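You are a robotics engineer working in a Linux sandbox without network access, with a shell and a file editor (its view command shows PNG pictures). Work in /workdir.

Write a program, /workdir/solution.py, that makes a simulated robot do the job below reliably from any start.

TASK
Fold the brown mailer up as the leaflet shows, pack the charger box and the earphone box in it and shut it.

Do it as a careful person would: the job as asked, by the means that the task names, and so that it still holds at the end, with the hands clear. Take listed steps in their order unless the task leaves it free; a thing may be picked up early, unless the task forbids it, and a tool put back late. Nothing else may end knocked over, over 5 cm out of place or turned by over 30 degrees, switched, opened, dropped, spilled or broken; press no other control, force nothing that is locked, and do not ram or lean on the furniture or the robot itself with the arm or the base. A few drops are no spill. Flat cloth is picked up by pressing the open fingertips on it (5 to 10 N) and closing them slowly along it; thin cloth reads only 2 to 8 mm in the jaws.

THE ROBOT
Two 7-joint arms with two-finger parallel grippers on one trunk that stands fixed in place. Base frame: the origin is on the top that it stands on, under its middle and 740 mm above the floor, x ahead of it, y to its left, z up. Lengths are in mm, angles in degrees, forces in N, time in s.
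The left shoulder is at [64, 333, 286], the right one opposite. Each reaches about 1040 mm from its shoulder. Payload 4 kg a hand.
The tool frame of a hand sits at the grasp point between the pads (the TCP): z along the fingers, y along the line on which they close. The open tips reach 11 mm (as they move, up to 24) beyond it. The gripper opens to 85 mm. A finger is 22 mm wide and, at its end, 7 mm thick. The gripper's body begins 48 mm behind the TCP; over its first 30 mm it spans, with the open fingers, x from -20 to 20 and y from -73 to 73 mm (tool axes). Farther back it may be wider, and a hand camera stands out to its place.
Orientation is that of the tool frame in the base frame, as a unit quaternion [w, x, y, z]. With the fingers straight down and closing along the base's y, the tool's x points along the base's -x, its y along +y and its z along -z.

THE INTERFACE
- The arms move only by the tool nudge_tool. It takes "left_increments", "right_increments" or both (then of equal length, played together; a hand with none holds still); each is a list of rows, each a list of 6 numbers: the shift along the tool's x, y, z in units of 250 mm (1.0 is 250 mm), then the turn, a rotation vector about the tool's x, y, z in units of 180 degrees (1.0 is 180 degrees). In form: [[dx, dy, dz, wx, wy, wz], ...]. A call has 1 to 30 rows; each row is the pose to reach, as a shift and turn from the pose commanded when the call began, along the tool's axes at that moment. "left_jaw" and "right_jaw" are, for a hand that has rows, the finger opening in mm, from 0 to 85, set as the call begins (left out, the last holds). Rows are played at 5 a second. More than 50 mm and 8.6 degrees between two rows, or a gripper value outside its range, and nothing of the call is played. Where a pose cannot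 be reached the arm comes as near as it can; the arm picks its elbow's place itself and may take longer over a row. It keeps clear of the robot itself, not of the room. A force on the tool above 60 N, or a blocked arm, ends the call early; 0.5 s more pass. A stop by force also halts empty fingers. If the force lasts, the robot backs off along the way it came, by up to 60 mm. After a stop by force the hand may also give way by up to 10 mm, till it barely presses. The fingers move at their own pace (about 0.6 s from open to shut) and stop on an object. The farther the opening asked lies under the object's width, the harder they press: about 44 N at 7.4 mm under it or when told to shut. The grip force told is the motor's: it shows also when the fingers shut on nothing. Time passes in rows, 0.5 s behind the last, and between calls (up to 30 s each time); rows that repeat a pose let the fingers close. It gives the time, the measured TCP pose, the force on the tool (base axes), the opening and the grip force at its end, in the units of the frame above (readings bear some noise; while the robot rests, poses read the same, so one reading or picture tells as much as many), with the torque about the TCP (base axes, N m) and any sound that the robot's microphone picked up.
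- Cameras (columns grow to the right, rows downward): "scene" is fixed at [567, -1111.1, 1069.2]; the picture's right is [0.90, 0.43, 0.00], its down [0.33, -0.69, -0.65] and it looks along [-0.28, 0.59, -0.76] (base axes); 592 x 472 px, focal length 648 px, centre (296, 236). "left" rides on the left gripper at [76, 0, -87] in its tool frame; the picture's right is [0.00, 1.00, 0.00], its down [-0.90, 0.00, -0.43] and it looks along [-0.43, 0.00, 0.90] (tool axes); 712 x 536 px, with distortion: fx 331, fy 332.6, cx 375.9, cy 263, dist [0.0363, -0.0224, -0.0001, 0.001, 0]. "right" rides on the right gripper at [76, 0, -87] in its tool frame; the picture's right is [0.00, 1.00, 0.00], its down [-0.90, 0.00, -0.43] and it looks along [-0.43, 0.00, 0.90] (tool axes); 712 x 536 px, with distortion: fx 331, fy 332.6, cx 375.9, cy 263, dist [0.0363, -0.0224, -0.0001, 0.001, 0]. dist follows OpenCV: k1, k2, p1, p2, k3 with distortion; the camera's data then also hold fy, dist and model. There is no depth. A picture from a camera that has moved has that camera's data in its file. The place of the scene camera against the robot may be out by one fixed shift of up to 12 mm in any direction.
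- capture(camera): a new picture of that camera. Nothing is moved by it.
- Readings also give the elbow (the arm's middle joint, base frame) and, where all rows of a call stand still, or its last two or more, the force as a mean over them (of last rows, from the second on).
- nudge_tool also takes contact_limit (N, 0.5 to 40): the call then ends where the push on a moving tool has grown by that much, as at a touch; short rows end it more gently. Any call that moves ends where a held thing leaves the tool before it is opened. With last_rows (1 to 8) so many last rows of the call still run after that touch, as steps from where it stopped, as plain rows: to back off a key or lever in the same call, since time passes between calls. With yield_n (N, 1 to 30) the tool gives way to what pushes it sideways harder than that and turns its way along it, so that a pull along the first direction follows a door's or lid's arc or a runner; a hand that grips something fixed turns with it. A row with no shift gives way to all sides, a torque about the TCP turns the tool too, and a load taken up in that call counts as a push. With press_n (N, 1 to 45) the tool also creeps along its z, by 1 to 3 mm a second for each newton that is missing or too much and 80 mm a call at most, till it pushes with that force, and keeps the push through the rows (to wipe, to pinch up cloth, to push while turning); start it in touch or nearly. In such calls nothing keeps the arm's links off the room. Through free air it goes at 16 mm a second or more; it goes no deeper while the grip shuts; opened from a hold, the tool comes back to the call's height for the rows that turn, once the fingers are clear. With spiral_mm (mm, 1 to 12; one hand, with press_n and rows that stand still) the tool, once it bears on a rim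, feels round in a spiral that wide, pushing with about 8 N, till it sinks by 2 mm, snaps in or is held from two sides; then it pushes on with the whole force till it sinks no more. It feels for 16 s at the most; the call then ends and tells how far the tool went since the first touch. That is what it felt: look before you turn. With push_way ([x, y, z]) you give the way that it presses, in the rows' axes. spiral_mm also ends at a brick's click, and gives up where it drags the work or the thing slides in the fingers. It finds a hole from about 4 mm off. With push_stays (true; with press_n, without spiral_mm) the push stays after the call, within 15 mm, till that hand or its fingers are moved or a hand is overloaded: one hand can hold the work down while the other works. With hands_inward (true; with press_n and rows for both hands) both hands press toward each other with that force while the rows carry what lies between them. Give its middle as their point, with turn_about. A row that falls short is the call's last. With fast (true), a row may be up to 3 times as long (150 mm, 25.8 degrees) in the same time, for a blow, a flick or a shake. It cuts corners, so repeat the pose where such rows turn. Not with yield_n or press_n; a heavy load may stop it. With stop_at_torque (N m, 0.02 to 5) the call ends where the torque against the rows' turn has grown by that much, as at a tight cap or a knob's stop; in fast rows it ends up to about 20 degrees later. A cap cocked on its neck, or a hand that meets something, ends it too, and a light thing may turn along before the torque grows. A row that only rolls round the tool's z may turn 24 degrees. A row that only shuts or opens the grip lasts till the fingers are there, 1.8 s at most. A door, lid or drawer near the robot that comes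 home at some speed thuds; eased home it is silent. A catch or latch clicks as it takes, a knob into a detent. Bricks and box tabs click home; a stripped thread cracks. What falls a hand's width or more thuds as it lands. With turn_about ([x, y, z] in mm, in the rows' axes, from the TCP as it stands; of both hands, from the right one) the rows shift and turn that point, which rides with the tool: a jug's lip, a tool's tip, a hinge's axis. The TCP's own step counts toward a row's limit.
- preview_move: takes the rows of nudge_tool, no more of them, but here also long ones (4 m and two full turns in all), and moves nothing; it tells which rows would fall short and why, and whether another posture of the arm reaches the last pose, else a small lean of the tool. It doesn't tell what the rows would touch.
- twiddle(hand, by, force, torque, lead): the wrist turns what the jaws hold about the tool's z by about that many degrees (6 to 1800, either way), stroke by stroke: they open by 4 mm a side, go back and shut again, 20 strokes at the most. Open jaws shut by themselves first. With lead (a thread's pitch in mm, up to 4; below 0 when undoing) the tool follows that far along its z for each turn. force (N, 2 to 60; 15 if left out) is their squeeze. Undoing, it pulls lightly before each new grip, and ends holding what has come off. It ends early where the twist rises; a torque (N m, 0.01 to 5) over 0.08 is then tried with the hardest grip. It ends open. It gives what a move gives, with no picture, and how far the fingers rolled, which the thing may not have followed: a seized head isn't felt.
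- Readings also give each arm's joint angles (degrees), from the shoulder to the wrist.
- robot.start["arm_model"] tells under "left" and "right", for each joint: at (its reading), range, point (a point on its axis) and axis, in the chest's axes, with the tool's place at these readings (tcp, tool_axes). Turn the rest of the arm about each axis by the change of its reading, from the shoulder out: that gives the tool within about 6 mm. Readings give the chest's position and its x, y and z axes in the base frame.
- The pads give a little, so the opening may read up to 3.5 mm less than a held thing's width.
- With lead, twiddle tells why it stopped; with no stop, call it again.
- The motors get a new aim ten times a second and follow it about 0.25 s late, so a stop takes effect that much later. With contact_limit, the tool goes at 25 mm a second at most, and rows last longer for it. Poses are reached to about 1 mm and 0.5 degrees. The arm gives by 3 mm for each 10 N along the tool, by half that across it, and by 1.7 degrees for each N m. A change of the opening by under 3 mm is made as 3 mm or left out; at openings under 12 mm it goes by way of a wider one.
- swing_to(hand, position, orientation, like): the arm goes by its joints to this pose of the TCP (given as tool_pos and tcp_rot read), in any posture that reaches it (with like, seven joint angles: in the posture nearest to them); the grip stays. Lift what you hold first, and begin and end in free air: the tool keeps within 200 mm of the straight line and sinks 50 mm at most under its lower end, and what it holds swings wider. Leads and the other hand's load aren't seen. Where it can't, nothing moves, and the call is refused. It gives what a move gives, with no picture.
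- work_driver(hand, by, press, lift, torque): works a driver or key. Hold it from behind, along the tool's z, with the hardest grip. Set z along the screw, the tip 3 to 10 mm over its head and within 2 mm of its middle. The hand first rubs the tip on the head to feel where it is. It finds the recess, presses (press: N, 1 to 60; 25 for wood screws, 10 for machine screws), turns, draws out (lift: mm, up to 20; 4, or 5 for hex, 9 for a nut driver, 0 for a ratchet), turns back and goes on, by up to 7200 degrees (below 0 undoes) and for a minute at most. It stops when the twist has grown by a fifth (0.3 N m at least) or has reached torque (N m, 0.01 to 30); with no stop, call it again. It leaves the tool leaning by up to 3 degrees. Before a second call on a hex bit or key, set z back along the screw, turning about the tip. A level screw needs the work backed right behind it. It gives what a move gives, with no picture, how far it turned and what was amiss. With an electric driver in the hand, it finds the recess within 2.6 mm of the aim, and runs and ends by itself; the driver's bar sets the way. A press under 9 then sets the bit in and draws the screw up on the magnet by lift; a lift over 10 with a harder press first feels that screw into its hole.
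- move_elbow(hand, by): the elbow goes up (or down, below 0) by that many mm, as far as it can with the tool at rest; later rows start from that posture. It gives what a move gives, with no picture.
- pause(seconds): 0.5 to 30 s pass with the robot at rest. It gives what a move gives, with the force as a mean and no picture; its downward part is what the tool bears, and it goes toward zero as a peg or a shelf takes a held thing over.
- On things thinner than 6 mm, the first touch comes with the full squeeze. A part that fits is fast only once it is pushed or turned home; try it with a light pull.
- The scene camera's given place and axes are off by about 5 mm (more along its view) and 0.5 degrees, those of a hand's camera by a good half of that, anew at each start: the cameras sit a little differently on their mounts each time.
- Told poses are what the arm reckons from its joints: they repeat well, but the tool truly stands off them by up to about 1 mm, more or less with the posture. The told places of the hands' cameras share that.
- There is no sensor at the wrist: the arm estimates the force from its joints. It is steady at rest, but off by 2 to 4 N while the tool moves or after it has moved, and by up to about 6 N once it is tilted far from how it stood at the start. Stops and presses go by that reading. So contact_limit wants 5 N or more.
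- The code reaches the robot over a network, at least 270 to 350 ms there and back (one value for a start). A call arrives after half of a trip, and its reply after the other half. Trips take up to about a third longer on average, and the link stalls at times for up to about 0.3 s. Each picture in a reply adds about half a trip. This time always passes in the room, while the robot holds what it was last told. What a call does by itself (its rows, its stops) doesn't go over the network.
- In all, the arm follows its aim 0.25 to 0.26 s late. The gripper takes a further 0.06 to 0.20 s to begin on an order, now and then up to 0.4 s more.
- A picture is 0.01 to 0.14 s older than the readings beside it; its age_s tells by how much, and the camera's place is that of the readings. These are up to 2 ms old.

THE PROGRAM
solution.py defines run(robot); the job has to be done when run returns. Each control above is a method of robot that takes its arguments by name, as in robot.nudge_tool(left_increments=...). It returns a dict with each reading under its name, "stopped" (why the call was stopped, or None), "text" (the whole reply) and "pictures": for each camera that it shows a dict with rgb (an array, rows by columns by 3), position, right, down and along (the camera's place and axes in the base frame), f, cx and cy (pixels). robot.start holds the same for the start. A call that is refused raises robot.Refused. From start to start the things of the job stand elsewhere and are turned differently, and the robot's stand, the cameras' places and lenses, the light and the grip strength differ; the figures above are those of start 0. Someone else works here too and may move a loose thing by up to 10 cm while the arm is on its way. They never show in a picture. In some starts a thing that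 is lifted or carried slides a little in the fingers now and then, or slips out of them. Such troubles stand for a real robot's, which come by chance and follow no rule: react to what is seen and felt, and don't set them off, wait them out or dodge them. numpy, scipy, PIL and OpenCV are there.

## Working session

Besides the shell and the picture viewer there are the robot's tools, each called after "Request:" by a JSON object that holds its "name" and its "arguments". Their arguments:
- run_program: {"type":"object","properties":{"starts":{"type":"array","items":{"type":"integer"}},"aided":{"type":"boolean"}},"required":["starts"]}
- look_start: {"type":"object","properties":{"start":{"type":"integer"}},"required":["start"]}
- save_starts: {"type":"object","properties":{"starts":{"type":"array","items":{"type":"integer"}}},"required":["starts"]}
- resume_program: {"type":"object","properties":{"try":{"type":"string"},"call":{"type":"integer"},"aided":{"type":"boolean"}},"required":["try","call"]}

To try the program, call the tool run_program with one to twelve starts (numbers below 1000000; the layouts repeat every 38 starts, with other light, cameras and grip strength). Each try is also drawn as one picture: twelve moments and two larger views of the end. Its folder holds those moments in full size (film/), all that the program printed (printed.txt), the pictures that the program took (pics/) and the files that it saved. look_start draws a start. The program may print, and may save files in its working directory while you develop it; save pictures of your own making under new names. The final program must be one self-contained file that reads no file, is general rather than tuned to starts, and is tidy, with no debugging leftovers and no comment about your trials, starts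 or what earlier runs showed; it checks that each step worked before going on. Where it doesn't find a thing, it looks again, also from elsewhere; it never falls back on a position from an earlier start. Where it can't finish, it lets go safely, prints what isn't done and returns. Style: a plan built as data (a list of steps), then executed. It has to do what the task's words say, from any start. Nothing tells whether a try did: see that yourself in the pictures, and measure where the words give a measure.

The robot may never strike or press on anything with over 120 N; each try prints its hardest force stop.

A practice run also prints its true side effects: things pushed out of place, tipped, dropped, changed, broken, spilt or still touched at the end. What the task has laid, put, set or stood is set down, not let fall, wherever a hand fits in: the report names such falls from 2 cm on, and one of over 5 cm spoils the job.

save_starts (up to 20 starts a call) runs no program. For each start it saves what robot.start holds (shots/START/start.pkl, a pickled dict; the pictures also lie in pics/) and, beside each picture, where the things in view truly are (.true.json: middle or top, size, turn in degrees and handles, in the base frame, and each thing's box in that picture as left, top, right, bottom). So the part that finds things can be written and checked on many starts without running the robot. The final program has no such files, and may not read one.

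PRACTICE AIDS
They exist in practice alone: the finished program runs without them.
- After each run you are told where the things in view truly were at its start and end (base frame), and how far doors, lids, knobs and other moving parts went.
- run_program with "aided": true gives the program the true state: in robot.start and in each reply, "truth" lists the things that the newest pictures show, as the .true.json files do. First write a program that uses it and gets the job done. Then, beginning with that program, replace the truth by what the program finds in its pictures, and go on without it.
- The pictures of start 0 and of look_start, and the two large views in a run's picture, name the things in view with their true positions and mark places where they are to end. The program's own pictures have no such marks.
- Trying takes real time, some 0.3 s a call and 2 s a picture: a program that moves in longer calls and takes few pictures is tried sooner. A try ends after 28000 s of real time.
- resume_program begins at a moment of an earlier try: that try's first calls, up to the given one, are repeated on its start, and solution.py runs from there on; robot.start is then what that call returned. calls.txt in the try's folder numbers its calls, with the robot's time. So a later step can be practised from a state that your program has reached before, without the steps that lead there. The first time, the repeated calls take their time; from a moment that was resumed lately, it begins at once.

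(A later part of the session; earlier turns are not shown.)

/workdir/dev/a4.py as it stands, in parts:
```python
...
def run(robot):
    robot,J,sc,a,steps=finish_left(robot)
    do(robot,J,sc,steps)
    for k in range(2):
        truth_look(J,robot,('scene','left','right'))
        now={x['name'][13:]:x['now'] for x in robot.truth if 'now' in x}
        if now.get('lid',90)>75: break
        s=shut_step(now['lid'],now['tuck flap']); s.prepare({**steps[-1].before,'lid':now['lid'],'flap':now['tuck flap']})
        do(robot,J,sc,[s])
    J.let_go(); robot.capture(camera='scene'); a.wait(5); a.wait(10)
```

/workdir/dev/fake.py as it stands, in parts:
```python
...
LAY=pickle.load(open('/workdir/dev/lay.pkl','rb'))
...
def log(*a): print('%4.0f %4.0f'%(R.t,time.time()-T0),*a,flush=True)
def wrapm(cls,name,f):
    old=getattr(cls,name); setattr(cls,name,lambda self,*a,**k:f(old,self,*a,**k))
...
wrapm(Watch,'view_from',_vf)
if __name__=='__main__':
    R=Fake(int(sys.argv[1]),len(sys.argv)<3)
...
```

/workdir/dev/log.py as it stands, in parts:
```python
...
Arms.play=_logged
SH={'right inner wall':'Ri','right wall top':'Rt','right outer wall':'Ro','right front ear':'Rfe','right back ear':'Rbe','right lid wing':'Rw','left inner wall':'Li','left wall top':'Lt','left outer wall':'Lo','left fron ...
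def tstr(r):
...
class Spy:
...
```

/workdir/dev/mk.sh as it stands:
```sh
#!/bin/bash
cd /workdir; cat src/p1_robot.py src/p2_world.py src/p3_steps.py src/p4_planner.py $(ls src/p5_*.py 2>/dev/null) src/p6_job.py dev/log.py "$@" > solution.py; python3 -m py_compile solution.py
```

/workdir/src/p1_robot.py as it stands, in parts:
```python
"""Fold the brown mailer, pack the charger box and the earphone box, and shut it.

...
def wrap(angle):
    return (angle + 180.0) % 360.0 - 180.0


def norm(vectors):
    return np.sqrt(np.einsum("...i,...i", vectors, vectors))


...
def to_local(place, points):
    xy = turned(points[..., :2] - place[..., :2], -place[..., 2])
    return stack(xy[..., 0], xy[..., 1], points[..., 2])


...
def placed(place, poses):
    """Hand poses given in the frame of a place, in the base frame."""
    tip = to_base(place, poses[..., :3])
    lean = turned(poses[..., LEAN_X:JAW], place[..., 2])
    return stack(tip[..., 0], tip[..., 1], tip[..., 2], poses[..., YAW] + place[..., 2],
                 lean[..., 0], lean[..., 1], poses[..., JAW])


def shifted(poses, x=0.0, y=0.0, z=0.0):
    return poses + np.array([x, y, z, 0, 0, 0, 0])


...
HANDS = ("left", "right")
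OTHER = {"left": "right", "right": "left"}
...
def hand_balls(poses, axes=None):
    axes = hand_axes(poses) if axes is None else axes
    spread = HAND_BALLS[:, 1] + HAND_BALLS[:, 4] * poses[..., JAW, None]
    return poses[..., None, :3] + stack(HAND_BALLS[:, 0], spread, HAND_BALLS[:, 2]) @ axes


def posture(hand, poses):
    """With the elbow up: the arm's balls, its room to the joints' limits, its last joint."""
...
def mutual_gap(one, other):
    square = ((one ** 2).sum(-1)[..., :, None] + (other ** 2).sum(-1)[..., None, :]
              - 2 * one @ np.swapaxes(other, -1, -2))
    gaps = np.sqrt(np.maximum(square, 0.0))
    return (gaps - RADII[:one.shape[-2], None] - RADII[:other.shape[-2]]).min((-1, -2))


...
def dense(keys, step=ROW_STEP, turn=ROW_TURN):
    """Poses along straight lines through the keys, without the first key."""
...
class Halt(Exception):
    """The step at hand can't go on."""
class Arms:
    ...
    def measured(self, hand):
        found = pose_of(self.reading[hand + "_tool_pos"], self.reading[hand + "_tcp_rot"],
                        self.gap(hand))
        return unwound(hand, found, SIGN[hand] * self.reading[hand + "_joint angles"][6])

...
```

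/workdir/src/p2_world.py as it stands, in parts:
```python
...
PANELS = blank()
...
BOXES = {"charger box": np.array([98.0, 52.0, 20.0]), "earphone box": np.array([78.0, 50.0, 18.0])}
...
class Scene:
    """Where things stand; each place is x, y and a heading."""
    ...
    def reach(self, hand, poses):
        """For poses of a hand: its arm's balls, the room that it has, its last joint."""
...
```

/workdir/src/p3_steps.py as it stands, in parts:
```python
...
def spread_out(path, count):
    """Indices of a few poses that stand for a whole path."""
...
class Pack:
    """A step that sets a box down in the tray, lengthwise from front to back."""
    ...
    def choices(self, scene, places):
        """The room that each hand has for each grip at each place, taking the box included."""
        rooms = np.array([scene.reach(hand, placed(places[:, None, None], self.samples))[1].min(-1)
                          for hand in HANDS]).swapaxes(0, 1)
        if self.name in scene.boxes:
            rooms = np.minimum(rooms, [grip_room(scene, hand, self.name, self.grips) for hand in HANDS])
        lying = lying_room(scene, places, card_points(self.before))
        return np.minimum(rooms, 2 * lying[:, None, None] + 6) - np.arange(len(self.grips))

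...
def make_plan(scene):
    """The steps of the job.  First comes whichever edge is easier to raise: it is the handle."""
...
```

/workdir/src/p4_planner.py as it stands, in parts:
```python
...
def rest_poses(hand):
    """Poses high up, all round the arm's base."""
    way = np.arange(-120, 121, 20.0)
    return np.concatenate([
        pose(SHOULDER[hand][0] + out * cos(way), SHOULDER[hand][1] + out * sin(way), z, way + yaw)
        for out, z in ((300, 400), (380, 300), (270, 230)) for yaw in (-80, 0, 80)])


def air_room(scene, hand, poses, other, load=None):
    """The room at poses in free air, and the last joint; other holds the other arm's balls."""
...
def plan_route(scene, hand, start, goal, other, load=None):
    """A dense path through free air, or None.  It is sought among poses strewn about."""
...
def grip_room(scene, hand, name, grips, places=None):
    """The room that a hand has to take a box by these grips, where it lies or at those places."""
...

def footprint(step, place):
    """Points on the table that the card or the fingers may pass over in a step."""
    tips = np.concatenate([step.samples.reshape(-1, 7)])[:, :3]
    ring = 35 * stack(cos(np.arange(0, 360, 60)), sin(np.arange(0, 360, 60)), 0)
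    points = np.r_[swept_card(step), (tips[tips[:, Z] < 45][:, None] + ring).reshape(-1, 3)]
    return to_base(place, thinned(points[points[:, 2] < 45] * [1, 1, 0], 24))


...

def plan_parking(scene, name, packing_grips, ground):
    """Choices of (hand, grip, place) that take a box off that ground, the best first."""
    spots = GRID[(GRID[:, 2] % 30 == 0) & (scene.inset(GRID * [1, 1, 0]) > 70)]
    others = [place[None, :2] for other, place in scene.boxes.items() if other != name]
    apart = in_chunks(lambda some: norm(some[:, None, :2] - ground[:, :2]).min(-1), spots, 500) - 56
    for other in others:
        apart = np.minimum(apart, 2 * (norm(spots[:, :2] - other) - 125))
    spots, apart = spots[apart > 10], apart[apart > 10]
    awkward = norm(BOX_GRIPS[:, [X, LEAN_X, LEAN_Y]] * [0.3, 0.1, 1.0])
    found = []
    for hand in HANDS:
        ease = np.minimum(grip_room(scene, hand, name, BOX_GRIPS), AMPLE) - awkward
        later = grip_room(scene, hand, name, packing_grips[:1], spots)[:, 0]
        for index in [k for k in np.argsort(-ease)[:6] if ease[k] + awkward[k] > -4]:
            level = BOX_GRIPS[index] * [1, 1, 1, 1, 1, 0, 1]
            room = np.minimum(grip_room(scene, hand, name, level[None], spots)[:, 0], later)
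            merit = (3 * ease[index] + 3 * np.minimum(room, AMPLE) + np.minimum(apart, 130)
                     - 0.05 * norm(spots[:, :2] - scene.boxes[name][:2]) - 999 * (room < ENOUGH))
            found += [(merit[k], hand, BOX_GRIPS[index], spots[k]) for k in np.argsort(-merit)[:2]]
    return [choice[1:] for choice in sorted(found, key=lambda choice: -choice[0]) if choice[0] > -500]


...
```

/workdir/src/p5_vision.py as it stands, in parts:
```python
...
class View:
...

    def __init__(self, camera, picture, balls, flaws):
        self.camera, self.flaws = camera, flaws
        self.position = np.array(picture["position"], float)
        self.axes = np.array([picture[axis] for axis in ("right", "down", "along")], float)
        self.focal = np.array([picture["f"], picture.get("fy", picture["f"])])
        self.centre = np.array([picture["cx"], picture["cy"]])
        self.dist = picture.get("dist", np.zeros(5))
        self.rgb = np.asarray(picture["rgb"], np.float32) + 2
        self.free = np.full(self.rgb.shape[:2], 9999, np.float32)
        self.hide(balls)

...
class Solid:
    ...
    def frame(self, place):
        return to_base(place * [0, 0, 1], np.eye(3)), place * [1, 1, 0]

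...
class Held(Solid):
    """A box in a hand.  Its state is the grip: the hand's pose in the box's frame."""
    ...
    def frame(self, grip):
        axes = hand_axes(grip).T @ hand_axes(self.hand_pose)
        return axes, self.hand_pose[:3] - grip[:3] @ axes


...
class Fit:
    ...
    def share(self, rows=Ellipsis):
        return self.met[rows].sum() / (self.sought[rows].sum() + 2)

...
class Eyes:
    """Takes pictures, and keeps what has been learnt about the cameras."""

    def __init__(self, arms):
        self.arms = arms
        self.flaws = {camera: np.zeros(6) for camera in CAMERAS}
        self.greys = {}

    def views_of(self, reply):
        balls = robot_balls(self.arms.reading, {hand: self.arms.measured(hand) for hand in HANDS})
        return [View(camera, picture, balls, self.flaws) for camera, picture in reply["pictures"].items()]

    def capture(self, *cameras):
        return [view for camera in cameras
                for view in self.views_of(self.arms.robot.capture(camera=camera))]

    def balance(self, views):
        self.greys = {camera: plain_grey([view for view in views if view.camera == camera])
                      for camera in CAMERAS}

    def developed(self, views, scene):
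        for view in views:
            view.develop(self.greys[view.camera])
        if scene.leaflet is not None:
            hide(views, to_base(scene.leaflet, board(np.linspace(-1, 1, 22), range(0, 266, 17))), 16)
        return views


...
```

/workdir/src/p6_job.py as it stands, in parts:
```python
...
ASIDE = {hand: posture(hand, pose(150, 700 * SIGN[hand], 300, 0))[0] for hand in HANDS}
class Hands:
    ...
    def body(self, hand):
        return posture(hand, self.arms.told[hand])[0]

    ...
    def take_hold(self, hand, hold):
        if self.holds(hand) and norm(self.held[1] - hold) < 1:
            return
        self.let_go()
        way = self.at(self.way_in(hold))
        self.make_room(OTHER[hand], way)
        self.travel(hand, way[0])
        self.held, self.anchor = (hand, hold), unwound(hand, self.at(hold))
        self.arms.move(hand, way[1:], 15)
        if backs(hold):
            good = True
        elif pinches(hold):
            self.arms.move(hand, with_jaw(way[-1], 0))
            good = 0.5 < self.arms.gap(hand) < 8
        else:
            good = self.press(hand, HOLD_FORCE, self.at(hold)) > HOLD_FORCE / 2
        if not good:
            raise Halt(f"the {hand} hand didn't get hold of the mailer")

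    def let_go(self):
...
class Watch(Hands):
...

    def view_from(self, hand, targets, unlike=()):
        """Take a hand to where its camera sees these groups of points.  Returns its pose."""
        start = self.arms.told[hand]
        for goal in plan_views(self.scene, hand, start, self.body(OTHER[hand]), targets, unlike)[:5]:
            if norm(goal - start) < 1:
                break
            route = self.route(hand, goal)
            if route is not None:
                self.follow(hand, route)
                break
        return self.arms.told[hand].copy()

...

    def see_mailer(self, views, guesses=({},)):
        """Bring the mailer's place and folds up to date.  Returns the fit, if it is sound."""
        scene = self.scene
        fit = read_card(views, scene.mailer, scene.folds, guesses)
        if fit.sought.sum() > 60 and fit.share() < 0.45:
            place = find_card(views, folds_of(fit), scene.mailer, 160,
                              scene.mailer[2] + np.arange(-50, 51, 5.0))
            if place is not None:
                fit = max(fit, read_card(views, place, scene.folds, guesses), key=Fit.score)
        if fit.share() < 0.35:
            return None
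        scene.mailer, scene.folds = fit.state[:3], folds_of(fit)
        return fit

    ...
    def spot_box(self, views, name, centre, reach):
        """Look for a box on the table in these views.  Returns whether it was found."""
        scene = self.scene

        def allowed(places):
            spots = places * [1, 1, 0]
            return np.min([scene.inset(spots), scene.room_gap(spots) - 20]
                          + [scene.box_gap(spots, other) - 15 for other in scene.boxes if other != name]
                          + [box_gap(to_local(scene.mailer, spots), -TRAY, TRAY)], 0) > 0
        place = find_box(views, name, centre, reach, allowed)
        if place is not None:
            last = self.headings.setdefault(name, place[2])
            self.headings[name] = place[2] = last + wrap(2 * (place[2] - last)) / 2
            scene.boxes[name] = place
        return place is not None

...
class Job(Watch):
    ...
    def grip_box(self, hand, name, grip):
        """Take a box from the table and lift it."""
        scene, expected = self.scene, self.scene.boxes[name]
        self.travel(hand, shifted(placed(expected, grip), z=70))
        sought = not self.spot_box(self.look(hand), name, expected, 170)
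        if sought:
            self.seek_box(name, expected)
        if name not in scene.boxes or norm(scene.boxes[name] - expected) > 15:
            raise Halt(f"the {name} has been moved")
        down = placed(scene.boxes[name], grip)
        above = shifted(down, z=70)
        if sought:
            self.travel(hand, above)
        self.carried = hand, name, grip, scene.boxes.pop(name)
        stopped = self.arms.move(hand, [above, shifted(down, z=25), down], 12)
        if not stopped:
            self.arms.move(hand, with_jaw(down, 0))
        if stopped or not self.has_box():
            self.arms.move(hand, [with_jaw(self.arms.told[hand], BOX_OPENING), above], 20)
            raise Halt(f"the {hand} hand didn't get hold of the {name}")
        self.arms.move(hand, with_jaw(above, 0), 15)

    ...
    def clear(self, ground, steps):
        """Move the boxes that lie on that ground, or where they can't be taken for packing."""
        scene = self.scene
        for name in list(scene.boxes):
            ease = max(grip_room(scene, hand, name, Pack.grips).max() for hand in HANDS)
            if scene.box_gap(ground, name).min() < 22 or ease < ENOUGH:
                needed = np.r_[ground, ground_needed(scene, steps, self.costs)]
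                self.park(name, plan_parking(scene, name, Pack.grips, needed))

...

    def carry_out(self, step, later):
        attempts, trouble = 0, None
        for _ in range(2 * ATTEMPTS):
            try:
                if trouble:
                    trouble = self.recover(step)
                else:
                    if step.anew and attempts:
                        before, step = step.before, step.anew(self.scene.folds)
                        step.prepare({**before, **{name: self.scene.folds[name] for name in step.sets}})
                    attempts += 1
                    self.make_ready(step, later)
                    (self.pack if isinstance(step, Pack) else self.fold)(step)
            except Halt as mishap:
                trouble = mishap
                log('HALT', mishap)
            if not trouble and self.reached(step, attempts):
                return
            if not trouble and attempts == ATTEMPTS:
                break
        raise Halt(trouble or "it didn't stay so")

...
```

```bash
cd /workdir; python3 - <<'P'
p='src/p6_job.py'; s=open(p).read()
s=s.replace('''            last = self.headings.setdefault(name, place[2])
            self.headings[name] = place[2] = last + wrap(2 * (place[2] - last)) / 2
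''','')
s=s.replace('''        if name not in scene.boxes or norm(scene.boxes[name] - expected) > 15:
            raise Halt(f"the {name} has been moved")
        down = placed(scene.boxes[name], grip)
''','''        change = scene.boxes.get(name, expected + 99) - expected
        change[2] = wrap(2 * change[2]) / 2
        if norm(change) > 15:
            raise Halt(f"the {name} has been moved")
        down = placed(expected + change, grip)
''')
s=s.replace('''        self.carried = hand, name, grip, scene.boxes.pop(name)
''','''        self.carried = hand, name, grip, expected + change
        del scene.boxes[name]
''')
s=s.replace("ease = max(grip_room(scene, hand, name, Pack.grips).max() for hand in HANDS)","ease = max(packing_room(scene, hand, name).max() for hand in HANDS)")
s=s.replace("plan_parking(scene, name, Pack.grips, needed)","plan_parking(scene, name, needed)")
s=s.replace('''        self.let_go()
        self.grip_box(hand, name, meant)
''','''        self.let_go()
        scene.boxes[name][2] += 180 * packing_room(scene, hand, name)[:, choice].argmax()
        self.grip_box(hand, name, meant)
''')
open(p,'w').write(s)
p='src/p4_planner.py'; s=open(p).read()
s=s.replace('''def footprint(step, place):''','''def packing_room(scene, hand, name):
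    """The room that a hand has for each packing grip, from either end of a box."""
    return grip_room(scene, hand, name, Pack.grips, scene.boxes[name] + [[0, 0, 0], [0, 0, 180]])


def footprint(step, place):''')
s=s.replace("def plan_parking(scene, name, packing_grips, ground):","def plan_parking(scene, name, ground):")
s=s.replace("later = grip_room(scene, hand, name, packing_grips[:1], spots)[:, 0]","later = np.max([grip_room(scene, hand, name, Pack.grips[:1], spots + [0, 0, turn])[:, 0]\n                        for turn in (0, 180)], 0)")
s=s.replace("tips = np.concatenate([step.samples.reshape(-1, 7)])[:, :3]","tips = step.samples.reshape(-1, 7)[:, :3]")
open(p,'w').write(s)
p='src/p3_steps.py'; s=open(p).read()
s=s.replace("[grip_room(scene, hand, self.name, self.grips) for hand in HANDS])","[packing_room(scene, hand, self.name).max(0) for hand in HANDS])")
open(p,'w').write(s)
P
export OMP_NUM_THREADS=1 OPENBLAS_NUM_THREADS=1; (timeout 550 python3 dev/fake.py 7 > /tmp/f7.txt 2>&1 &) ; timeout 550 python3 dev/fake.py 13 blind 2>&1 | cut -c1-170 | grep -v "work\|short\|beyond" | sed -n '1,12p;50,200p'; sleep 100; cat /tmp/f7.txt | cut -c1-200 | grep -v "work\|short\|beyond"
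```

```text
  13    9 == flap
  13   14    parks charger box left [ 0.  0.  5.  0. 12.  0. 74.] [ 600.  -80. -150.]
  41   16    in hand [0. 0. 0. 0. 0. 0. 0.] [0. 0. 0. 0. 0. 0. 0.] 0.0
  46   18    parks earphone box left [  0.   0.   5. 180. -24.   0.  74.] [ 120. -240. -120.]
  62   18    in hand [0. 0. 0. 0. 0. 0. 0.] [ 0.  0.  0.  0. -0.  0.  0.] 0.0
  67   18  room 17.1 right hold [  0. 145.   3. 180. -30.   0.  44.] way [ 35.  305.9   1.4  90.   20.   -0.    0. ]
 101   19    view right [402.2  84.7 133.7 -60.   21.2 -21.2   0. ] 2s
 102   19 == front wall
 102   19    drag left [  0.  228.9  26.    0.   24.    0.   34. ] [280. 480.  60.]
 132   20  room 27.6 right hold [ 0. 25.  3. 60. 15. 26. 44.] way [ -32.  -140.     1.4  -90.   -20.    -0.     0. ]
 182   20    view right [296.2 415.3 136.1 -30.   -0.  -30.    0. ] 2s
 183   20 == lid
 687   32  room [[ 27.9  11.4  32.1]
 [  0.7  11.4 -21.8]]
 703   45 HALT there is no clear way for the left hand
 704   45    in hand [0. 0. 0. 0. 0. 0. 0.] [0. 0. 0. 0. 0. 0. 0.] 0.0
 711   45    view right [ 466.7 -152.8  266.3  -60.    15.     0.    34. ] 2s
 712   45  room [[ 27.9  11.4  32.1]
 [  0.7  11.4 -21.8]]
 721   57 HALT there is no clear way for the left hand
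 723   57    in hand [0. 0. 0. 0. 0. 0. 0.] [0. 0. 0. 0. 0. 0. 0.] 0.0
 730   58    view right [ 466.7 -152.8  266.3  -60.    15.     0.    34. ] 2s
 731   58  room [[ 27.9  11.4  32.1]
 [  0.7  11.4 -21.8]]
 740   71 HALT there is no clear way for the left hand
 742   71    in hand [0. 0. 0. 0. 0. 0. 0.] [0. 0. 0. 0. 0. 0. 0.] 0.0
 749   71    view right [ 466.7 -152.8  266.3  -60.    15.    -0.    34. ] 2s
 750   71  room [[ 27.9  11.4  32.1]
 [  0.7  11.4 -21.8]]
 759   83 HALT there is no clear way for the left hand
 761   84    in hand [0. 0. 0. 0. 0. 0. 0.] [0. 0. 0. 0. 0. 0. 0.] 0.0
 768   84    view right [ 466.7 -152.8  266.3  -60.    15.    -0.    34. ] 2s
 769   84  room [[ 27.9  11.4  32.1]
 [  0.7  11.4 -21.8]]
 778   96 HALT there is no clear way for the left hand
 780   96    in hand [0. 0. 0. 0. 0. 0. 0.] [0. 0. 0. 0. 0. 0. 0.] 0.0
 787   96    view right [ 466.7 -152.8  266.3  -60.    15.     0.    34. ] 2s
Stopped: it didn't stay so.  Not done: earphone box, shut
 791   96 END calls 273 pics 95
  22    3    view left [ 214.6 -336.7  265.8   60.   -10.6   10.6   85. ] 5s
  27    3    view left [ 214.9 -322.6  263.2  -60.   -10.6   10.6   85. ] 4s
  33    4    view right [ 398.2 -379.5  242.1    0.    30.     0.    85. ] 2s
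  40    4    view right [ 411.5 -375.4  234.4 -150.    30.    -0.    85. ] 6s
  40    5 calibrated [ 230.1 -405.9  306. ] [0.1 0.1 0. ] 0.79 {'scene': array([-2.4, -6.7,  3.9, -0.2,  0.1, -0.1]), 'left': array([-0.5, -0.4, -0.4, -0.1,  0.1, -0. ]), 'right': array([ 0.3,  0.2, -
  40    7    box earphone box [118. 118.  79.  92.  90.  78.  27.  27.  27.  27.  27.  27.  26.  26.  26.  26.  26.  26.] 0.61 [0.1 0.2 0.3]
  40    9    box charger box [119. 119.  63. 119.  83.  55.  45.  44.  39.  45.  44.  70.  27.  36.  43.  29.  27.  38.] 0.78 [0.1 0.1 0.2]
  40   17 == flap
  40   21    parks earphone box right [  0.   0.   5.   0. -12.   0.  74.] [ 680. -720.    0.]
  46   21    box earphone box [128.  18.  18.  18.  18.  18.  18.  18.  18.  18.  18.  18.  18.] 0.83 [0.3 0.3 0.7]
  54   21    in hand [ 0.1  0.   1.2 -0.  -4.4  0.   0. ] [0.3 0.6 1.1 0.7 1.6 0.9 0. ] 0.85
  59   21  room 26.9 left hold [ 30. 145.   3.   0.  30.   0.  44.] way [  0.  305.9   1.4 270.  -20.    0.    0. ]
  71   23    see 3 0.1s 0.79 [  0.1  -0.5 360. ] {}
  90   23    view left [ 469.3 -232.4   88.4 -144.   -11.8   16.2    0. ] 0s
  91   24    see 2 0.5s 0.79 [  0.   -0.5 360. ] {}
  91   24 == front wall
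  91   24    drag right [  0.  228.9  26.    0.   24.    0.   34. ] [ 320. -480.  285.]
 104   25    see 2 0.1s 0.70 [-0.1  0.  -0. ] {}
 104   25  room 25.5 right hold [  0.  25.   3. 150. -26.  15.  44.] way [  32.  -140.     1.4  -90.    20.     0.     0. ]
 125   26    see 3 0.1s 0.70 [-0.6 -0.   0.2] {}
 159   26    view right [ 257.  -516.2  144.9 -150.   -21.2  -21.2    0. ] 2s
 160   27    see 2 0.6s 0.70 [-0.2  0.   0. ] {}
 160   27 == lid
 160   27  room 30.7 right hold [-168.     0.     0.9  360.   -14.     0.    62. ] way [-50. 228.  26.   0.   0.  -0.   0.]
 177   28    see 3 0.1s 0.69 [-0.   0.1 -0. ] {}
 198   29    view right [ 436.9 -510.7  188.5  -30.    21.2  -21.2   34. ] 3s
 200   30    see 2 0.7s 0.68 [-0.1 -0.3  0. ] {}
 200   30 == back wall
 200   30  room 29.3 right hold [-188.     0.     2.8  135.   -19.8   19.8   62. ] way [-72.   81.4  48.7   0.    0.   34.    0. ]
 216   31    see 3 0.2s 0.63 [-0.2  1.5 -0. ] {}
 241   32    view right [ 396.8 -496.3  204.9 -150.     0.   -15.     0. ] 4s
 242   33    see 2 1.3s 0.70 [-0.   0.1 -0. ] {'lid': 4}
 242   33 == right back ear
 242   33  room 26.8 right hold [-25.  -56.5  26.    0.  -36.   -0.   34. ] way [138. 105.  16.   0.  38.   0.   0.]
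 257   34    see 3 0.2s 0.62 [ 0.3 -0.6  0. ] {'lid': 4}
 276   35    view right [ 447.1 -580.6  118.1 -150.    21.2  -21.2    0. ] 5s
 278   36    see 2 0.6s 0.68 [-0.   0.2  0. ] {}
 278   36 == right front ear
 278   36  room 41.6 right hold [-25.  -56.5  26.    0.  -36.   -0.   34. ] way [ 138. -109.   27.  315.   18.    0.    0.]
 285   38    see 3 0.2s 0.61 [ 0.3  0.2 -0.2] {'left wing': -4}
 299   38    view right [ 309.9 -619.7  136.2 -180.   -21.2  -21.2    0. ] 3s
 300   39    see 2 0.7s 0.66 [ 0.1  0.7 -0.2] {}
 300   39 == right side
 300   39  room 28.0 right hold [-52.  -56.5  26.    0.  -36.   -0.   34. ] way [120.  47. 128. -90.  28.   0.   0.]
 311   40    see 3 0.2s 0.69 [ 0.4  0.2 -0.1] {}
 323   40    !! room left -15.70430408793937 [ 251.7 -440.1   33.7  -75.2  -10.8   41.1    0. ]
 376   40    view right [ 337.8 -596.2  142.8 -150.   -21.2  -21.2    0. ] 2s
 377   41    see 2 0.7s 0.67 [ 0.2  0.7 -0.1] {'right wall top': 8}
 377   41 == left back ear
 377   42    drag right [  0.  -56.5  26.    0.   24.    0.   34. ] [ 400. -360.  105.]
 399   43    see 2 0.1s 0.63 [ 0.4 -0.7 -0.1] {'flap': 10, 'left wing': 6, 'right back ear': 5, 'right wall top': 8}
 399   43  room 29.1 right hold [ 52.  -56.5  26.  180.   24.    0.   34. ] way [-138.   108.4   16.   205.   -38.     0.     0. ]
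 420   46    see 3 1.4s 0.59 [ 0.6 -2.1 -0.2] {'flap': 15, 'left wing': 6, 'right back ear': -20, 'right wall top': 5}
 435   46    view right [ 360.2 -531.   114.4   30.    -0.   -30.     0. ] 3s
 436   48    see 2 1.2s 0.78 [-0.  -0.3  0. ] {'flap': 10, 'right front ear': -23, 'right back ear': -20, 'right wall top': 4, 'right inner wall': -4}
 436   48 == left front ear
 436   48  room 42.1 right hold [ 52.  -56.5  26.  180.   24.    0.   34. ] way [-138. -109.   27.  135.  -18.    0.    0.]
 444   49    see 3 0.2s 0.58 [ 0.5  0.  -0.2] {'flap': 15, 'left back ear': 4, 'left wing': -7, 'right front ear': -23, 'right back ear': -19, 'right wall top': 4}
 458   49    view right [ 489.9 -451.7  137.8 -150.     0.   -15.     0. ] 2s
 459   50    see 2 0.7s 0.70 [-0.1  0.3 -0. ] {'flap': 17, 'left front ear': 4, 'left wing': -8, 'right front ear': -23, 'right back ear': -19, 'right wall top': 4}
 459   50 == left side
 459   50  room 29.6 right hold [ 52.  -56.5  26.    0.   24.    0.   34. ] way [-120.   47.  128.  -90.  -28.    0.    0.]
 480   52    see 3 0.8s 0.64 [ 0.2 -0.4 -0.1] {'flap': 20, 'left back ear': 4, 'right front ear': -22, 'right back ear': -20, 'right wall top': 4}
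 545   52    view right [ 446.  -454.7  143.4    0.    30.     0.     0. ] 2s
 547   54    see 2 1.2s 0.60 [-0.8  0.2 -0.1] {'flap': 16, 'left wing': 7, 'left wall top': 7, 'right front ear': -22, 'right back ear': -20}
 547   54 == left wing
 547   54  room 40.2 right hold [ 52.  -56.5  26.    0.   24.    0.   34. ] way [-135.9  105.   116.   180.   -30.     0.     0. ]
 552   57    see 3 2.0s 0.58 [-0.1  0.8 -0.1] {'flap': 9, 'left back ear': 4, 'left wing': 5, 'left wall top': 8, 'right front ear': 6, 'right back ear': -20, 'right wall top': 4}
 575   57    view right [ 371.2 -471.4  228.4   -0.    10.6  -10.6    0. ] 2s
 576   58    see 2 1.2s 0.64 [-0.2  0.3 -0. ] {'left back ear': 4, 'left wall top': 7, 'right front ear': 7, 'right back ear': -19}
 576   58 == right wing
 576   58  room 20.7 left hold [  0.  -56.5  26.  180.  -24.   -0.   34. ] way [135.9 105.  116.    0.   30.    0.    0. ]
 590   63    see 3 3.4s 0.48 [ 0.2  0.3 -0.2] {'flap': 15, 'left back ear': 4, 'left wall top': 7, 'right front ear': 6, 'right back ear': -17, 'right wing': 7, 'right wall top': 5}
 613   63    view left [ 343.2 -244.9  224.1   -0.    21.2   21.2    0. ] 3s
 614   71    see 2 8.0s 0.42 [-0.7  3.5 -0.2] {'lid': 31, 'flap': 36, 'left wing': 25, 'left wall top': 8, 'right front ear': 6, 'right back ear': -8, 'right wing': -10, 'right wall top': 4}
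 614   71  room 20.7 left hold [  0.  -56.5  26.  180.  -24.   -0.   34. ] way [135.9 105.  116.    0.   30.    0.    0. ]
 620   78    see 3 5.3s 0.51 [ 0.4 -0.6 -0.1] {'left wing': 5, 'left wall top': 7, 'right back ear': 11, 'right wall top': 4}
 642   78    view left [ 313.1 -275.5  226.    30.    -0.    15.     0. ] 2s
 643   81    see 2 2.9s 0.46 [ 0.1 -0.  -0.1] {'left back ear': 5, 'left wing': 4, 'left wall top': 7, 'right back ear': 10, 'right wall top': 8}
 643   81 == charger box
 643   86    drag right [  0.  -56.5  26.  180.   24.    0.   34. ] [ 360. -280.  120.]
 657   88    see 2 1.2s 0.63 [  -0.2    2.5 -360.1] {'left wall top': 6, 'right back ear': 10, 'right wall top': 8}
 657   88  room [[-3.9 -8.6  7.7]
 [-3.9 -5.6 -5.3]]
 669   89    box charger box [126.  76.  74.  38.  76.  70.  41.  18.  18.  18.  18.  18.  18.] 0.93 [0.3 0.3 0.4]
 682   90    in hand [-0.1 -0.  -0.2 -0.  -0.1  0.   0. ] [0.9 0.5 0.7 0.6 0.5 0.8 0. ] 0.96
 683   93    see 2 2.7s 0.61 [  -0.8    1.2 -360.2] {'left wall top': 5, 'left inner wall': -30, 'right back ear': 10, 'right wall top': -5}
 704   93    view left [ 425.8 -226.    97.2 -150.    21.2   21.2    0. ] 7s
 706   96    see 2 2.2s 0.54 [  -1.     2.  -360.1] {'left wing': -4, 'left inner wall': -30, 'right back ear': 10, 'right wall top': -5, 'right inner wall': -8}
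 706   96    box charger box [78. 98. 58. 57. 49. 42. 38. 33. 38. 33. 42. 39. 36. 38. 38. 36. 33. 42.] 0.66 [0.4 0.5 0.9]
 706   96 == earphone box
 706   96  room [[-429.6 -422.5 -441.8]
 [  46.6   39.5   51.7]]
 710   97    box earphone box [138.  74.  88.  74.  81.  79.  66.  35.  28.  38.  60.  41.  31.] 0.92 [0.3 0.3 0.6]
 727   98    in hand [ 0.4  0.   0.  -0.  -0.1  0.   0. ] [1.2 0.5 0.9 0.8 0.6 0.9 0. ] 0.95
 728   99    see 2 0.6s 0.66 [  -1.4    1.1 -360.1] {'left inner wall': -30, 'right back ear': 10, 'right wall top': -7, 'right inner wall': -36}
 745   99    view right [ 439.7 -260.    99.1 -150.    30.    -0.    58. ] 7s
 746  102    see 2 2.8s 0.66 [   0.8    1.4 -360. ] {'left inner wall': -40, 'right back ear': 10, 'right wall top': -47, 'right inner wall': -37}
 746  102    box earphone box [ 65. 104.  72.  77.  64.  75.  54.  40.  55.  36.  43.  41.  32.  42.  41.  36.  29.  46.] 0.63 [0.4 0.4 0.9]
 746  102 == shut
 746  102  room 25.1 left hold [-50.   69.6  42.   90.  -32.9  19.    0. ] way [ -1.5  57.4 196.6 180.   14.    8.   60. ]
 759  105    see 3 0.2s 0.63 [  -0.     1.7 -360.1] {'left inner wall': -40, 'right back ear': 10, 'right wall top': -47, 'right inner wall': -37}
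 790  105    view left [ 352.2 -222.3  161.4 -150.   -21.2   21.2   60. ] 4s
 792  107    see 2 1.7s 0.62 [   0.    -0.5 -360. ] {'flap': -14, 'left inner wall': -40, 'right back ear': 10, 'right wing': -4, 'right wall top': -38, 'right inner wall': -37}
The mailer is folded, packed and shut.
 798  107 END calls 245 pics 98
```

```bash
cd /workdir; python3 - <<'P'
p='dev/fake.py'; s=open(p).read()
s=s.replace("if __name__=='__main__':","""def _tr(old,J,hand,goal,load=None):
    try: old(J,hand,goal,load)
    except Halt:
        log('   no route',hand,J.arms.told[hand],goal,'other',J.arms.told[OTHER[hand]],'mailer',J.scene.mailer,air_room(J.scene,hand,np.array([J.arms.told[hand],goal]),J.body(OTHER[hand]),load))
        pickle.dump((J.scene.__dict__,hand,J.arms.told,goal,load),open(f'/tmp/noroute_{sys.argv[1]}.pkl','wb')); raise
wrapm(Hands,'travel',_tr)
if __name__=='__main__':""")
open(p,'w').write(s)
P
export OMP_NUM_THREADS=1 OPENBLAS_NUM_THREADS=1; (timeout 200 python3 dev/fake.py 4 blind > /tmp/f4.txt 2>&1 &) ; timeout 62 python3 dev/fake.py 13 blind 2>&1 | cut -c1-330 | grep -v "work\|short\|beyond" | sed -n '/charger box$/,$p'
```

```text
 620   26 == charger box
 620   26  room [[ 17.3   7.6  22.5]
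 [ -1.4 -17.9  -0.4]]
 647   27    in hand [0. 0. 0. 0. 0. 0. 0.] [0. 0. 0. 0. 0. 0. 0.] 0.0
 668   27    view left [ 459.  -141.1  117.6 -150.    15.     0.     0. ] 6s
 670   27 == earphone box
 670   32    drag right [  0.  -56.5  26.  180.   24.    0.   34. ] [ 400. -160.  120.]
 687   33  room [[ 27.9  11.4  32.1]
 [  0.7  11.4 -21.8]]
 703   46    no route left [ 122.5 -235.7   75.5   60.    10.    17.3    0. ] [ 463.2 -153.5   90.5   30.    17.3   10.     0. ] other [ 417.1 -200.   300.   -60.    -0.     0.    34. ] mailer [ 400. -160.  120.] (array([5.3, 9.7]), array([-114.6,  -65.5]))
 703   46 HALT there is no clear way for the left hand
 704   46    in hand [0. 0. 0. 0. 0. 0. 0.] [0. 0. 0. 0. 0. 0. 0.] 0.0
 711   46    view right [ 466.7 -152.8  266.3  -60.    15.     0.    34. ] 2s
 712   46  room [[ 27.9  11.4  32.1]
 [  0.7  11.4 -21.8]]
 721   59    no route left [ 122.5 -235.7   75.5   60.    10.    17.3    0. ] [ 463.2 -153.5   90.5   30.    17.3   10.     0. ] other [ 313.7 -237.7  230.   -60.     0.     0.    34. ] mailer [ 400. -160.  120.] (array([5.3, 9.7]), array([-114.6,  -65.5]))
 721   59 HALT there is no clear way for the left hand
 723   59    in hand [0. 0. 0. 0. 0. 0. 0.] [0. 0. 0. 0. 0. 0. 0.] 0.0
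 730   59    view right [ 466.7 -152.8  266.3  -60.    15.     0.    34. ] 2s
 731   59  room [[ 27.9  11.4  32.1]
 [  0.7  11.4 -21.8]]
```

```bash
cd /workdir; cat > dev/h.py <<'P'

# ---- dev harness: logs vision against truth, substitutes truth where ASSIST says so
import pickle as _pk, traceback as _tb
ASSIST=globals().get('ASSIST',True)
REC={'caps':{},'calls':[]}
TN={'flap':'tuck flap','left wing':'left lid wing','right wing':'right lid wing'}
SHORT={n:SH.get(TN.get(n,n),n) for n in PANELS}
KNOWN={}
def truth_now():
    for x in SPY.truth or []: KNOWN[x['name']]=x
    if not SPY.truth: return None
    fresh={x['name'] for x in SPY.truth}
    m=KNOWN['brown mailer']
    return dict(mailer=np.array([*m['centre'][:2],m['yaw']],float),folds={n:KNOWN.get('brown mailer '+TN.get(n,n),{}).get('now',0.0) for n in PANELS},
        fresh={n for n in PANELS if ('brown mailer '+TN.get(n,n)).replace(' floor','') in fresh}|(fresh&set(BOXES)),
        boxes={n:np.array([*KNOWN[n]['centre'][:2],KNOWN[n]['yaw'],KNOWN[n]['centre'][2],KNOWN[n]['tilt']],float) for n in BOXES if n in KNOWN})
def wrapm(cls,name,f):
    old=getattr(cls,name); setattr(cls,name,lambda self,*a,**k:f(old,self,*a,**k))
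def _views(old,E,reply):
    vs=old(E,reply)
    for v in vs:
        v.id=(SPY.n,v.camera); REC['caps'][v.id]=dict(reading={k:x for k,x in E.arms.reading.items() if k not in('pictures','truth')},truth=truth_now()); REC['greys']=E.greys
    return vs
wrapm(Eyes,'views_of',_views)
def _rec(J,kind,views,**k):
    REC['calls'].append(dict(kind=kind,step=getattr(J,'now',''),views=[v.id for v in views],scene=_pk.loads(_pk.dumps(J.scene.__dict__)),flaws=dict(J.eyes.flaws),truth=truth_now(),**k)); REC['greys']=J.eyes.greys
    _pk.dump(REC,open('rec.pkl','wb'))
def _see(old,J,views,*a,**k):
    _rec(J,'see',views,args=a,kw=k); t=_time.process_time(); sc=J.scene
    try: fit=old(J,views,*a,**k)
    except Halt: raise
    except Exception:
        if not ASSIST: raise
        log(_tb.format_exc()); fit=None
    T=truth_now(); head='   see %s %.1fs %s'%([v.id[0] for v in views],_time.process_time()-t,fit and '%.2f'%fit.share())
    if T is None:
        log(head,sc.mailer,' '.join('%s=%d'%(SHORT[n],x) for n,x in sc.folds.items() if abs(x)>3)); return fit
    e=sc.mailer-T['mailer']; e[2]=wrap(e[2]); bad={n:(sc.folds[n],T['folds'][n]) for n in T['fresh']&set(PANELS) if abs(sc.folds[n]-T['folds'][n])>5}
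    log(head,'err',e,' '.join('%s %d/%d'%(SHORT[n],*x) for n,x in bad.items()))
    if ASSIST:
        if fit is None or norm(e[:2])>3 or abs(e[2])>2: log('   SUBST place'); sc.mailer=sc.mailer-e
        sc.folds={**sc.folds,**{n:x[1] for n,x in bad.items()}}
        if fit is None: fit=Fit(np.r_[sc.mailer,list(sc.folds.values())],np.zeros(30),np.ones(1),np.ones(1))
    return fit
wrapm(Watch,'see_mailer',_see)
_find_box=find_box
def find_box(views,name,centre,reach,allowed,rise=0.0):
    _rec(JOB,'box',views,name=name,centre=centre,reach=reach,rise=rise)
    p=_find_box(views,name,centre,reach,allowed,rise); T=truth_now()
    if T and name in T['boxes']:
        b=T['boxes'][name]; e=None if p is None else np.r_[p[:2]-b[:2],wrap(2*(p[2]-b[2]))/2]
        log('   found',name,p,'err',e,'z,tilt',b[3:],'in mailer',to_local(T['mailer'],b[:3]*[1,1,0])[:2])
        there=name in T['fresh'] and norm(b[:2]-centre[:2])<reach and allowed(b[None,:3])[0]
        if ASSIST and there and (e is None or norm(e[:2])>4 or abs(e[2])>5): log('   SUBST box'); p=b[:3].copy()
    else: log('   found',name,p,None if p is None or not rise else to_local(JOB.scene.mailer,p*[1,1,0]))
    return p
def _carry(old,J,goal):
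    g,views=old(J,goal); T=truth_now(); hand,name=J.carried[:2]; _rec(J,'held',views,hand=hand,name=name,grip=g,pose=J.arms.measured(hand))
    if T and name in T['boxes']:
        ax,og=Held(name,J.arms.measured(hand)).frame(g); b=T['boxes'][name]; log('   held err',og+ax[2]*BOXES[name][2]/2-b[[0,1,3]],'tilt',b[4])
    return g,views
wrapm(Job,'carry',_carry)
def _co(old,J,step,later):
    J.now=step.name; _pk.dump(dict(scene=J.scene.__dict__,flaws=J.eyes.flaws,greys=J.eyes.greys,held=J.held,anchor=J.anchor,told=J.arms.told,steps=[s.name for s in (step,*later)]),open('state_%d.pkl'%SPY.n,'wb'))
    if not hasattr(J,'dumped'): J.dumped=1; _pk.dump({k:np.float32(v) for k,v in J.costs.items()},open('costs.pkl','wb'))
    log('   at call',SPY.n); old(J,step,later)
wrapm(Job,'carry_out',_co)
def _vf(old,J,h,*a):
    p=old(J,h,*a); log('   view',h,p); return p
wrapm(Watch,'view_from',_vf)
def _init(old,J,r):
    global JOB; JOB=J; old(J,r)
wrapm(Job,'__init__',_init)
_run=run
def run(robot):
    global SPY; SPY=Spy(robot)
    try: _run(SPY)
    except Exception: log(_tb.format_exc()); print(_tb.format_exc()[-600:])
    log('END',truth_now())
P
dev/mk.sh dev/h.py; cat runs/041_start38/pics/005_left.json | head -c 900; cat runs/041_start38/calls.txt | head -5 | cut -c1-200
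```

```text
{"position": [328.5, 93.6, 511.0], "right": [-1.0, 0.0054, -0.0026], "down": [0.0038, 0.9033, 0.4291], "along": [0.0047, 0.4291, -0.9033], "f": 331.0, "cx": 375.9, "cy": 263.0, "fy": 332.6, "dist": [0.0363, -0.0224, -0.0001, 0.001, 0], "model": "radial", "age_s": 0.03}1 4.4 s nudge_tool
2 8.8 s nudge_tool
3 9.2 s capture
4 9.7 s capture
5 10.2 s capture
```

```bash
cd /workdir; cat > /tmp/t2.py <<'P'
import sys; sys.argv=['x']; __name__='m'
exec(open('/workdir/dev/fake.py').read())
d,hand,told,goal,load=pickle.load(open('/tmp/noroute_13.pkl','rb')); sc=Scene(**d)
print(sc.boxes,sc.leaflet,sc.table)
for o in (ASIDE['right'],posture('right',told['right'])[0]):
    t=time.time(); r=plan_route(sc,hand,told[hand],goal,o,load); print(r if r is None else len(r),time.time()-t)
for p in (told[hand],goal):
    P=np.array([shifted(p,z=z) for z in range(0,260,30)]); print(air_room(sc,hand,P,ASIDE['right'],load)[0],sc.reach(hand,P)[1],air_room(sc,hand,P,posture('right',told['right'])[0],load)[0])
rests=rest_poses('right'); b,room,_=sc.reach('right',rests); print(np.c_[rests[:,:4],room,mutual_gap(b,posture(hand,goal)[0])][::4])
P
python3 /tmp/t2.py; grep -v "work\|short\|beyond\|view" /tmp/f4.txt | cut -c1-150 | tail -60
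```

```text
{} [551.5 232.3 -88.2] [298.  178.8 -89.5]
None 6.75737190246582
None 5.6327879428863525
[ 5.3  5.3  5.3  5.3  5.3  5.3  5.3  5.3 10.6] [34.1 34.1 34.1 34.3 39.7 44.5 44.5 44.8 50.4] [ 5.3  5.3  5.3  5.3  5.3  5.3  5.3  5.3 10.6]
[  9.7  27.4  27.4  27.5  17.3  16.2   4.3 -15.1 -22.5] [ 54.9  52.4  45.2  36.7  27.   16.2   4.3 -15.1 -22.5] [  9.7  27.4  27.4  27.5  17.3  16.2   4.3 -15.1 -22.5]
[[ -90.  -589.8  400.  -200.    37.7  393.3]
 [ 289.8 -522.8  400.  -120.    37.7  396.5]
 [ 289.8 -137.2  400.   -40.    37.7  104. ]
 [ -90.   -70.2  400.    40.   -62.6  272.1]
 [ 210.  -589.8  400.   -60.    37.7  395.7]
 [ 341.9 -227.4  400.    20.    37.7  129.6]
 [   7.9  -34.6  400.   100.   -56.7  218.7]
 [ 112.1 -625.4  400.     0.    37.7  394.8]
 [ 360.  -330.   400.    80.    37.7  190.1]
 [ 112.1  -34.6  400.   160.    37.7  139.3]
 [  -6.  -704.2  300.  -180.    72.1  402.8]
 [ 417.1 -460.   300.  -100.    72.1  276.6]
 [ 250.    -0.9  300.   -20.    72.1   20.5]
 [-130.  -659.1  300.  -120.    72.1  406.2]
 [ 351.1 -574.3  300.   -40.    72.1  389.1]
 [ 351.1  -85.7  300.    40.    72.1   -9.3]
 [-130.    -0.9  300.   120.   -77.8  271.5]
 [ 250.  -659.1  300.    20.    72.1  393.7]
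 [ 417.1 -200.   300.   100.    72.1   56.5]
 [  -6.    44.2  300.   180.   -50.3  162.6]
 [ 106.9 -595.9  230.  -160.   101.7  395. ]
 [ 330.  -330.   230.   -80.   101.7  175.3]
 [ 106.9  -64.1  230.     0.    80.1  150.1]
 [  13.1 -595.9  230.  -100.   101.7  394.3]
 [ 313.7 -422.3  230.   -20.   101.7  243.9]
 [ 195.   -96.2  230.    60.   101.7  121.3]
 [ -75.  -563.8  230.   -40.    90.   393.9]
 [ 266.8 -503.6  230.    40.   101.7  310.1]
 [ 266.8 -156.4  230.   120.   101.7  137.5]
 [ -75.   -96.2  230.   200.    12.7  307.5]]
  13   76 == front wall
  13   79    parks charger box left [ 0.  0.  5.  0.  0.  0. 74.] [280. 720. -60.]
  36   80    in hand [0. 0. 0. 0. 0. 0. 0.] [0. 0. 0. 0. 0. 0. 0.] 0.0
  41   80  room 24.1 right hold [30. 25.  3. 30. 26. 15. 44.] way [ -32. -140.   -1.   90.    0.    0.    0.]
  47   80    !! room left -11.23381722467181 [225.1 331.6   9.9  89.    0.5  30.    0. ]
  49   80    !! room left -16.298313094948583 [222.5 327.6  -5.5  89.    0.5  30.    0. ]
  94   80 == flap
  94   80    drag right [  0.  -56.5  26.    0.    0.    0.   34. ] [280. 120.   0.]
 108   80  room 29.7 left hold [  0. 145.   3. 210. -26. -15.  44.] way [  0.  305.9   1.4  90.   20.   -0.    0. ]
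 150   81 == lid
 150   81  room 28.0 left hold [-168.    0.   -1.  180.    0.    0.   62.] way [-50. 228.  26.   0.  24.  -0.   0.]
 186   81 == back wall
 186   81  room 22.8 left hold [-188.     0.     0.9  315.    -9.9    9.9   62. ] way [72.  81.4 48.7  0.   0.  34.   0. ]
 233   82 == right back ear
 233   82  room 29.6 left hold [-52.  -56.5  26.  180.  -12.   -0.   34. ] way [138.  108.4  16.   25.   38.    0.    0. ]
 271   83 == right front ear
 271   83  room 43.0 left hold [-52.  -56.5  26.  180.  -12.   -0.   34. ] way [ 138. -109.   27.  315.   18.    0.    0.]
 292   83 == right side
 292   83  room 29.1 left hold [-52.  -56.5  26.  180.  -24.   -0.   34. ] way [120.  47. 128. -90.  28.   0.   0.]
 369   83 == left back ear
 369   84    drag right [  0.  -56.5  26.    0.   24.    0.   34. ] [ 280. -200.   90.]
 397   84  room 27.0 right hold [ 52.  -56.5  26.    0.   24.    0.   34. ] way [-138.   108.4   16.   205.   -45.     0.     0. ]
 434   84 == left front ear
 434   84  room 41.4 right hold [ 52.  -56.5  26.    0.   24.    0.   34. ] way [-138.  -102.5   27.   180.     0.   -18.     0. ]
 455   85 == left side
 455   85  room 41.2 right hold [ 52.  -56.5  26.    0.   24.    0.   34. ] way [-120.   47.  128.  -90.  -28.    0.    0.]
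 463   85    !! room right -27.48998146310666 [ 154. -320.  128.    0.    0.  -28.    0.]
 493   85    !! room right -27.48998146310666 [ 154. -320.  128.    0.    0.  -28.    0.]
 529   85 == left wing
 529   85  room 39.1 right hold [ 52.  -56.5  26.    0.   24.    0.   34. ] way [-135.9  108.4  116.   205.   -45.     0.     0. ]
 556   85 == right wing
 556   85  room 20.1 left hold [  0.  -56.5  26.  180.  -24.   -0.   34. ] way [135.9 105.  116.    0.   30.    0.    0. ]
 594   86 == charger box
 594   86  room [[  42.6   32.4   51.7]
 [-248.4 -236.5 -266.4]]
 617   86    in hand [0. 0. 0. 0. 0. 0. 0.] [0. 0. 0. 0. 0. 0. 0.] 0.0
 640   86 == earphone box
 640   86  room [[ 12.5   2.9  20.7]
 [-71.4 -53.5 -96.5]]
```

```bash
cd /workdir; cat > /tmp/t3.py <<'P'
import sys; sys.argv=['x']; __name__='m'
exec(open('/workdir/dev/fake.py').read())
L=LAY[4]; sc=Scene(L['table'],L['leaflet'],L['brown mailer'])
t=time.time(); steps=make_plan(sc); print(time.time()-t)
for s in steps:
    if isinstance(s,Pack): continue
    paths=[dense(np.concatenate([k.keys for k in way]),14,8) for way in s.ways]
    def cover(path,n):
        marks=hand_balls(path)[:,[0,-1]].reshape(len(path),-1); ch=spread_out(path,n); return norm(marks[:,None]-marks[ch]).min(1).max()
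    print(s.name,s.fits.shape,'fits pct',np.percentile(s.fits[s.fits>0],[10,50,90,100]),'cover',[int(np.mean([cover(p,n) for p in paths[:6]])) for n in (4,6,8,10,12,16)])
P
python3 /tmp/t3.py
```

```text
9.037665128707886
front wall (24, 37) fits pct [ 0.7  7.5 25.9 32. ] cover [61, 37, 31, 23, 21, 16]
flap (18, 77) fits pct [ 1.9 13.2 25.  41. ] cover [36, 33, 23, 19, 18, 15]
lid (16, 42) fits pct [22.7 28.8 50.1 50.1] cover [122, 67, 60, 56, 33, 25]
back wall (14, 24) fits pct [ 7.6 36.5 36.8 60.8] cover [75, 72, 38, 31, 25, 19]
right back ear (23, 17) fits pct [ 3.  26.6 46.4 64.1] cover [121, 67, 52, 36, 31, 24]
right front ear (13, 19) fits pct [ 3.9 24.9 41.7 64.1] cover [73, 45, 36, 21, 18, 17]
right side (4, 4) fits pct [12.  15.4 28.3 28.3] cover [169, 149, 114, 102, 95, 74]
left back ear (23, 16) fits pct [ 2.7 18.4 37.3 55.3] cover [120, 67, 51, 36, 31, 24]
left front ear (12, 18) fits pct [ 3.5 18.3 37.7 62.5] cover [73, 45, 36, 21, 18, 17]
left side (4, 2) fits pct [14.9 15.4 15.8 15.8] cover [169, 149, 120, 107, 102, 75]
left wing (12, 14) fits pct [ 0.1 10.4 25.3 37.4] cover [121, 71, 53, 37, 31, 26]
right wing (10, 4) fits pct [ 0.2  6.6 10.4 17.8] cover [121, 71, 53, 37, 31, 26]
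shut (18, 44) fits pct [ 2.7  8.7 12.7 20.4] cover [83, 73, 49, 40, 32, 21]
```

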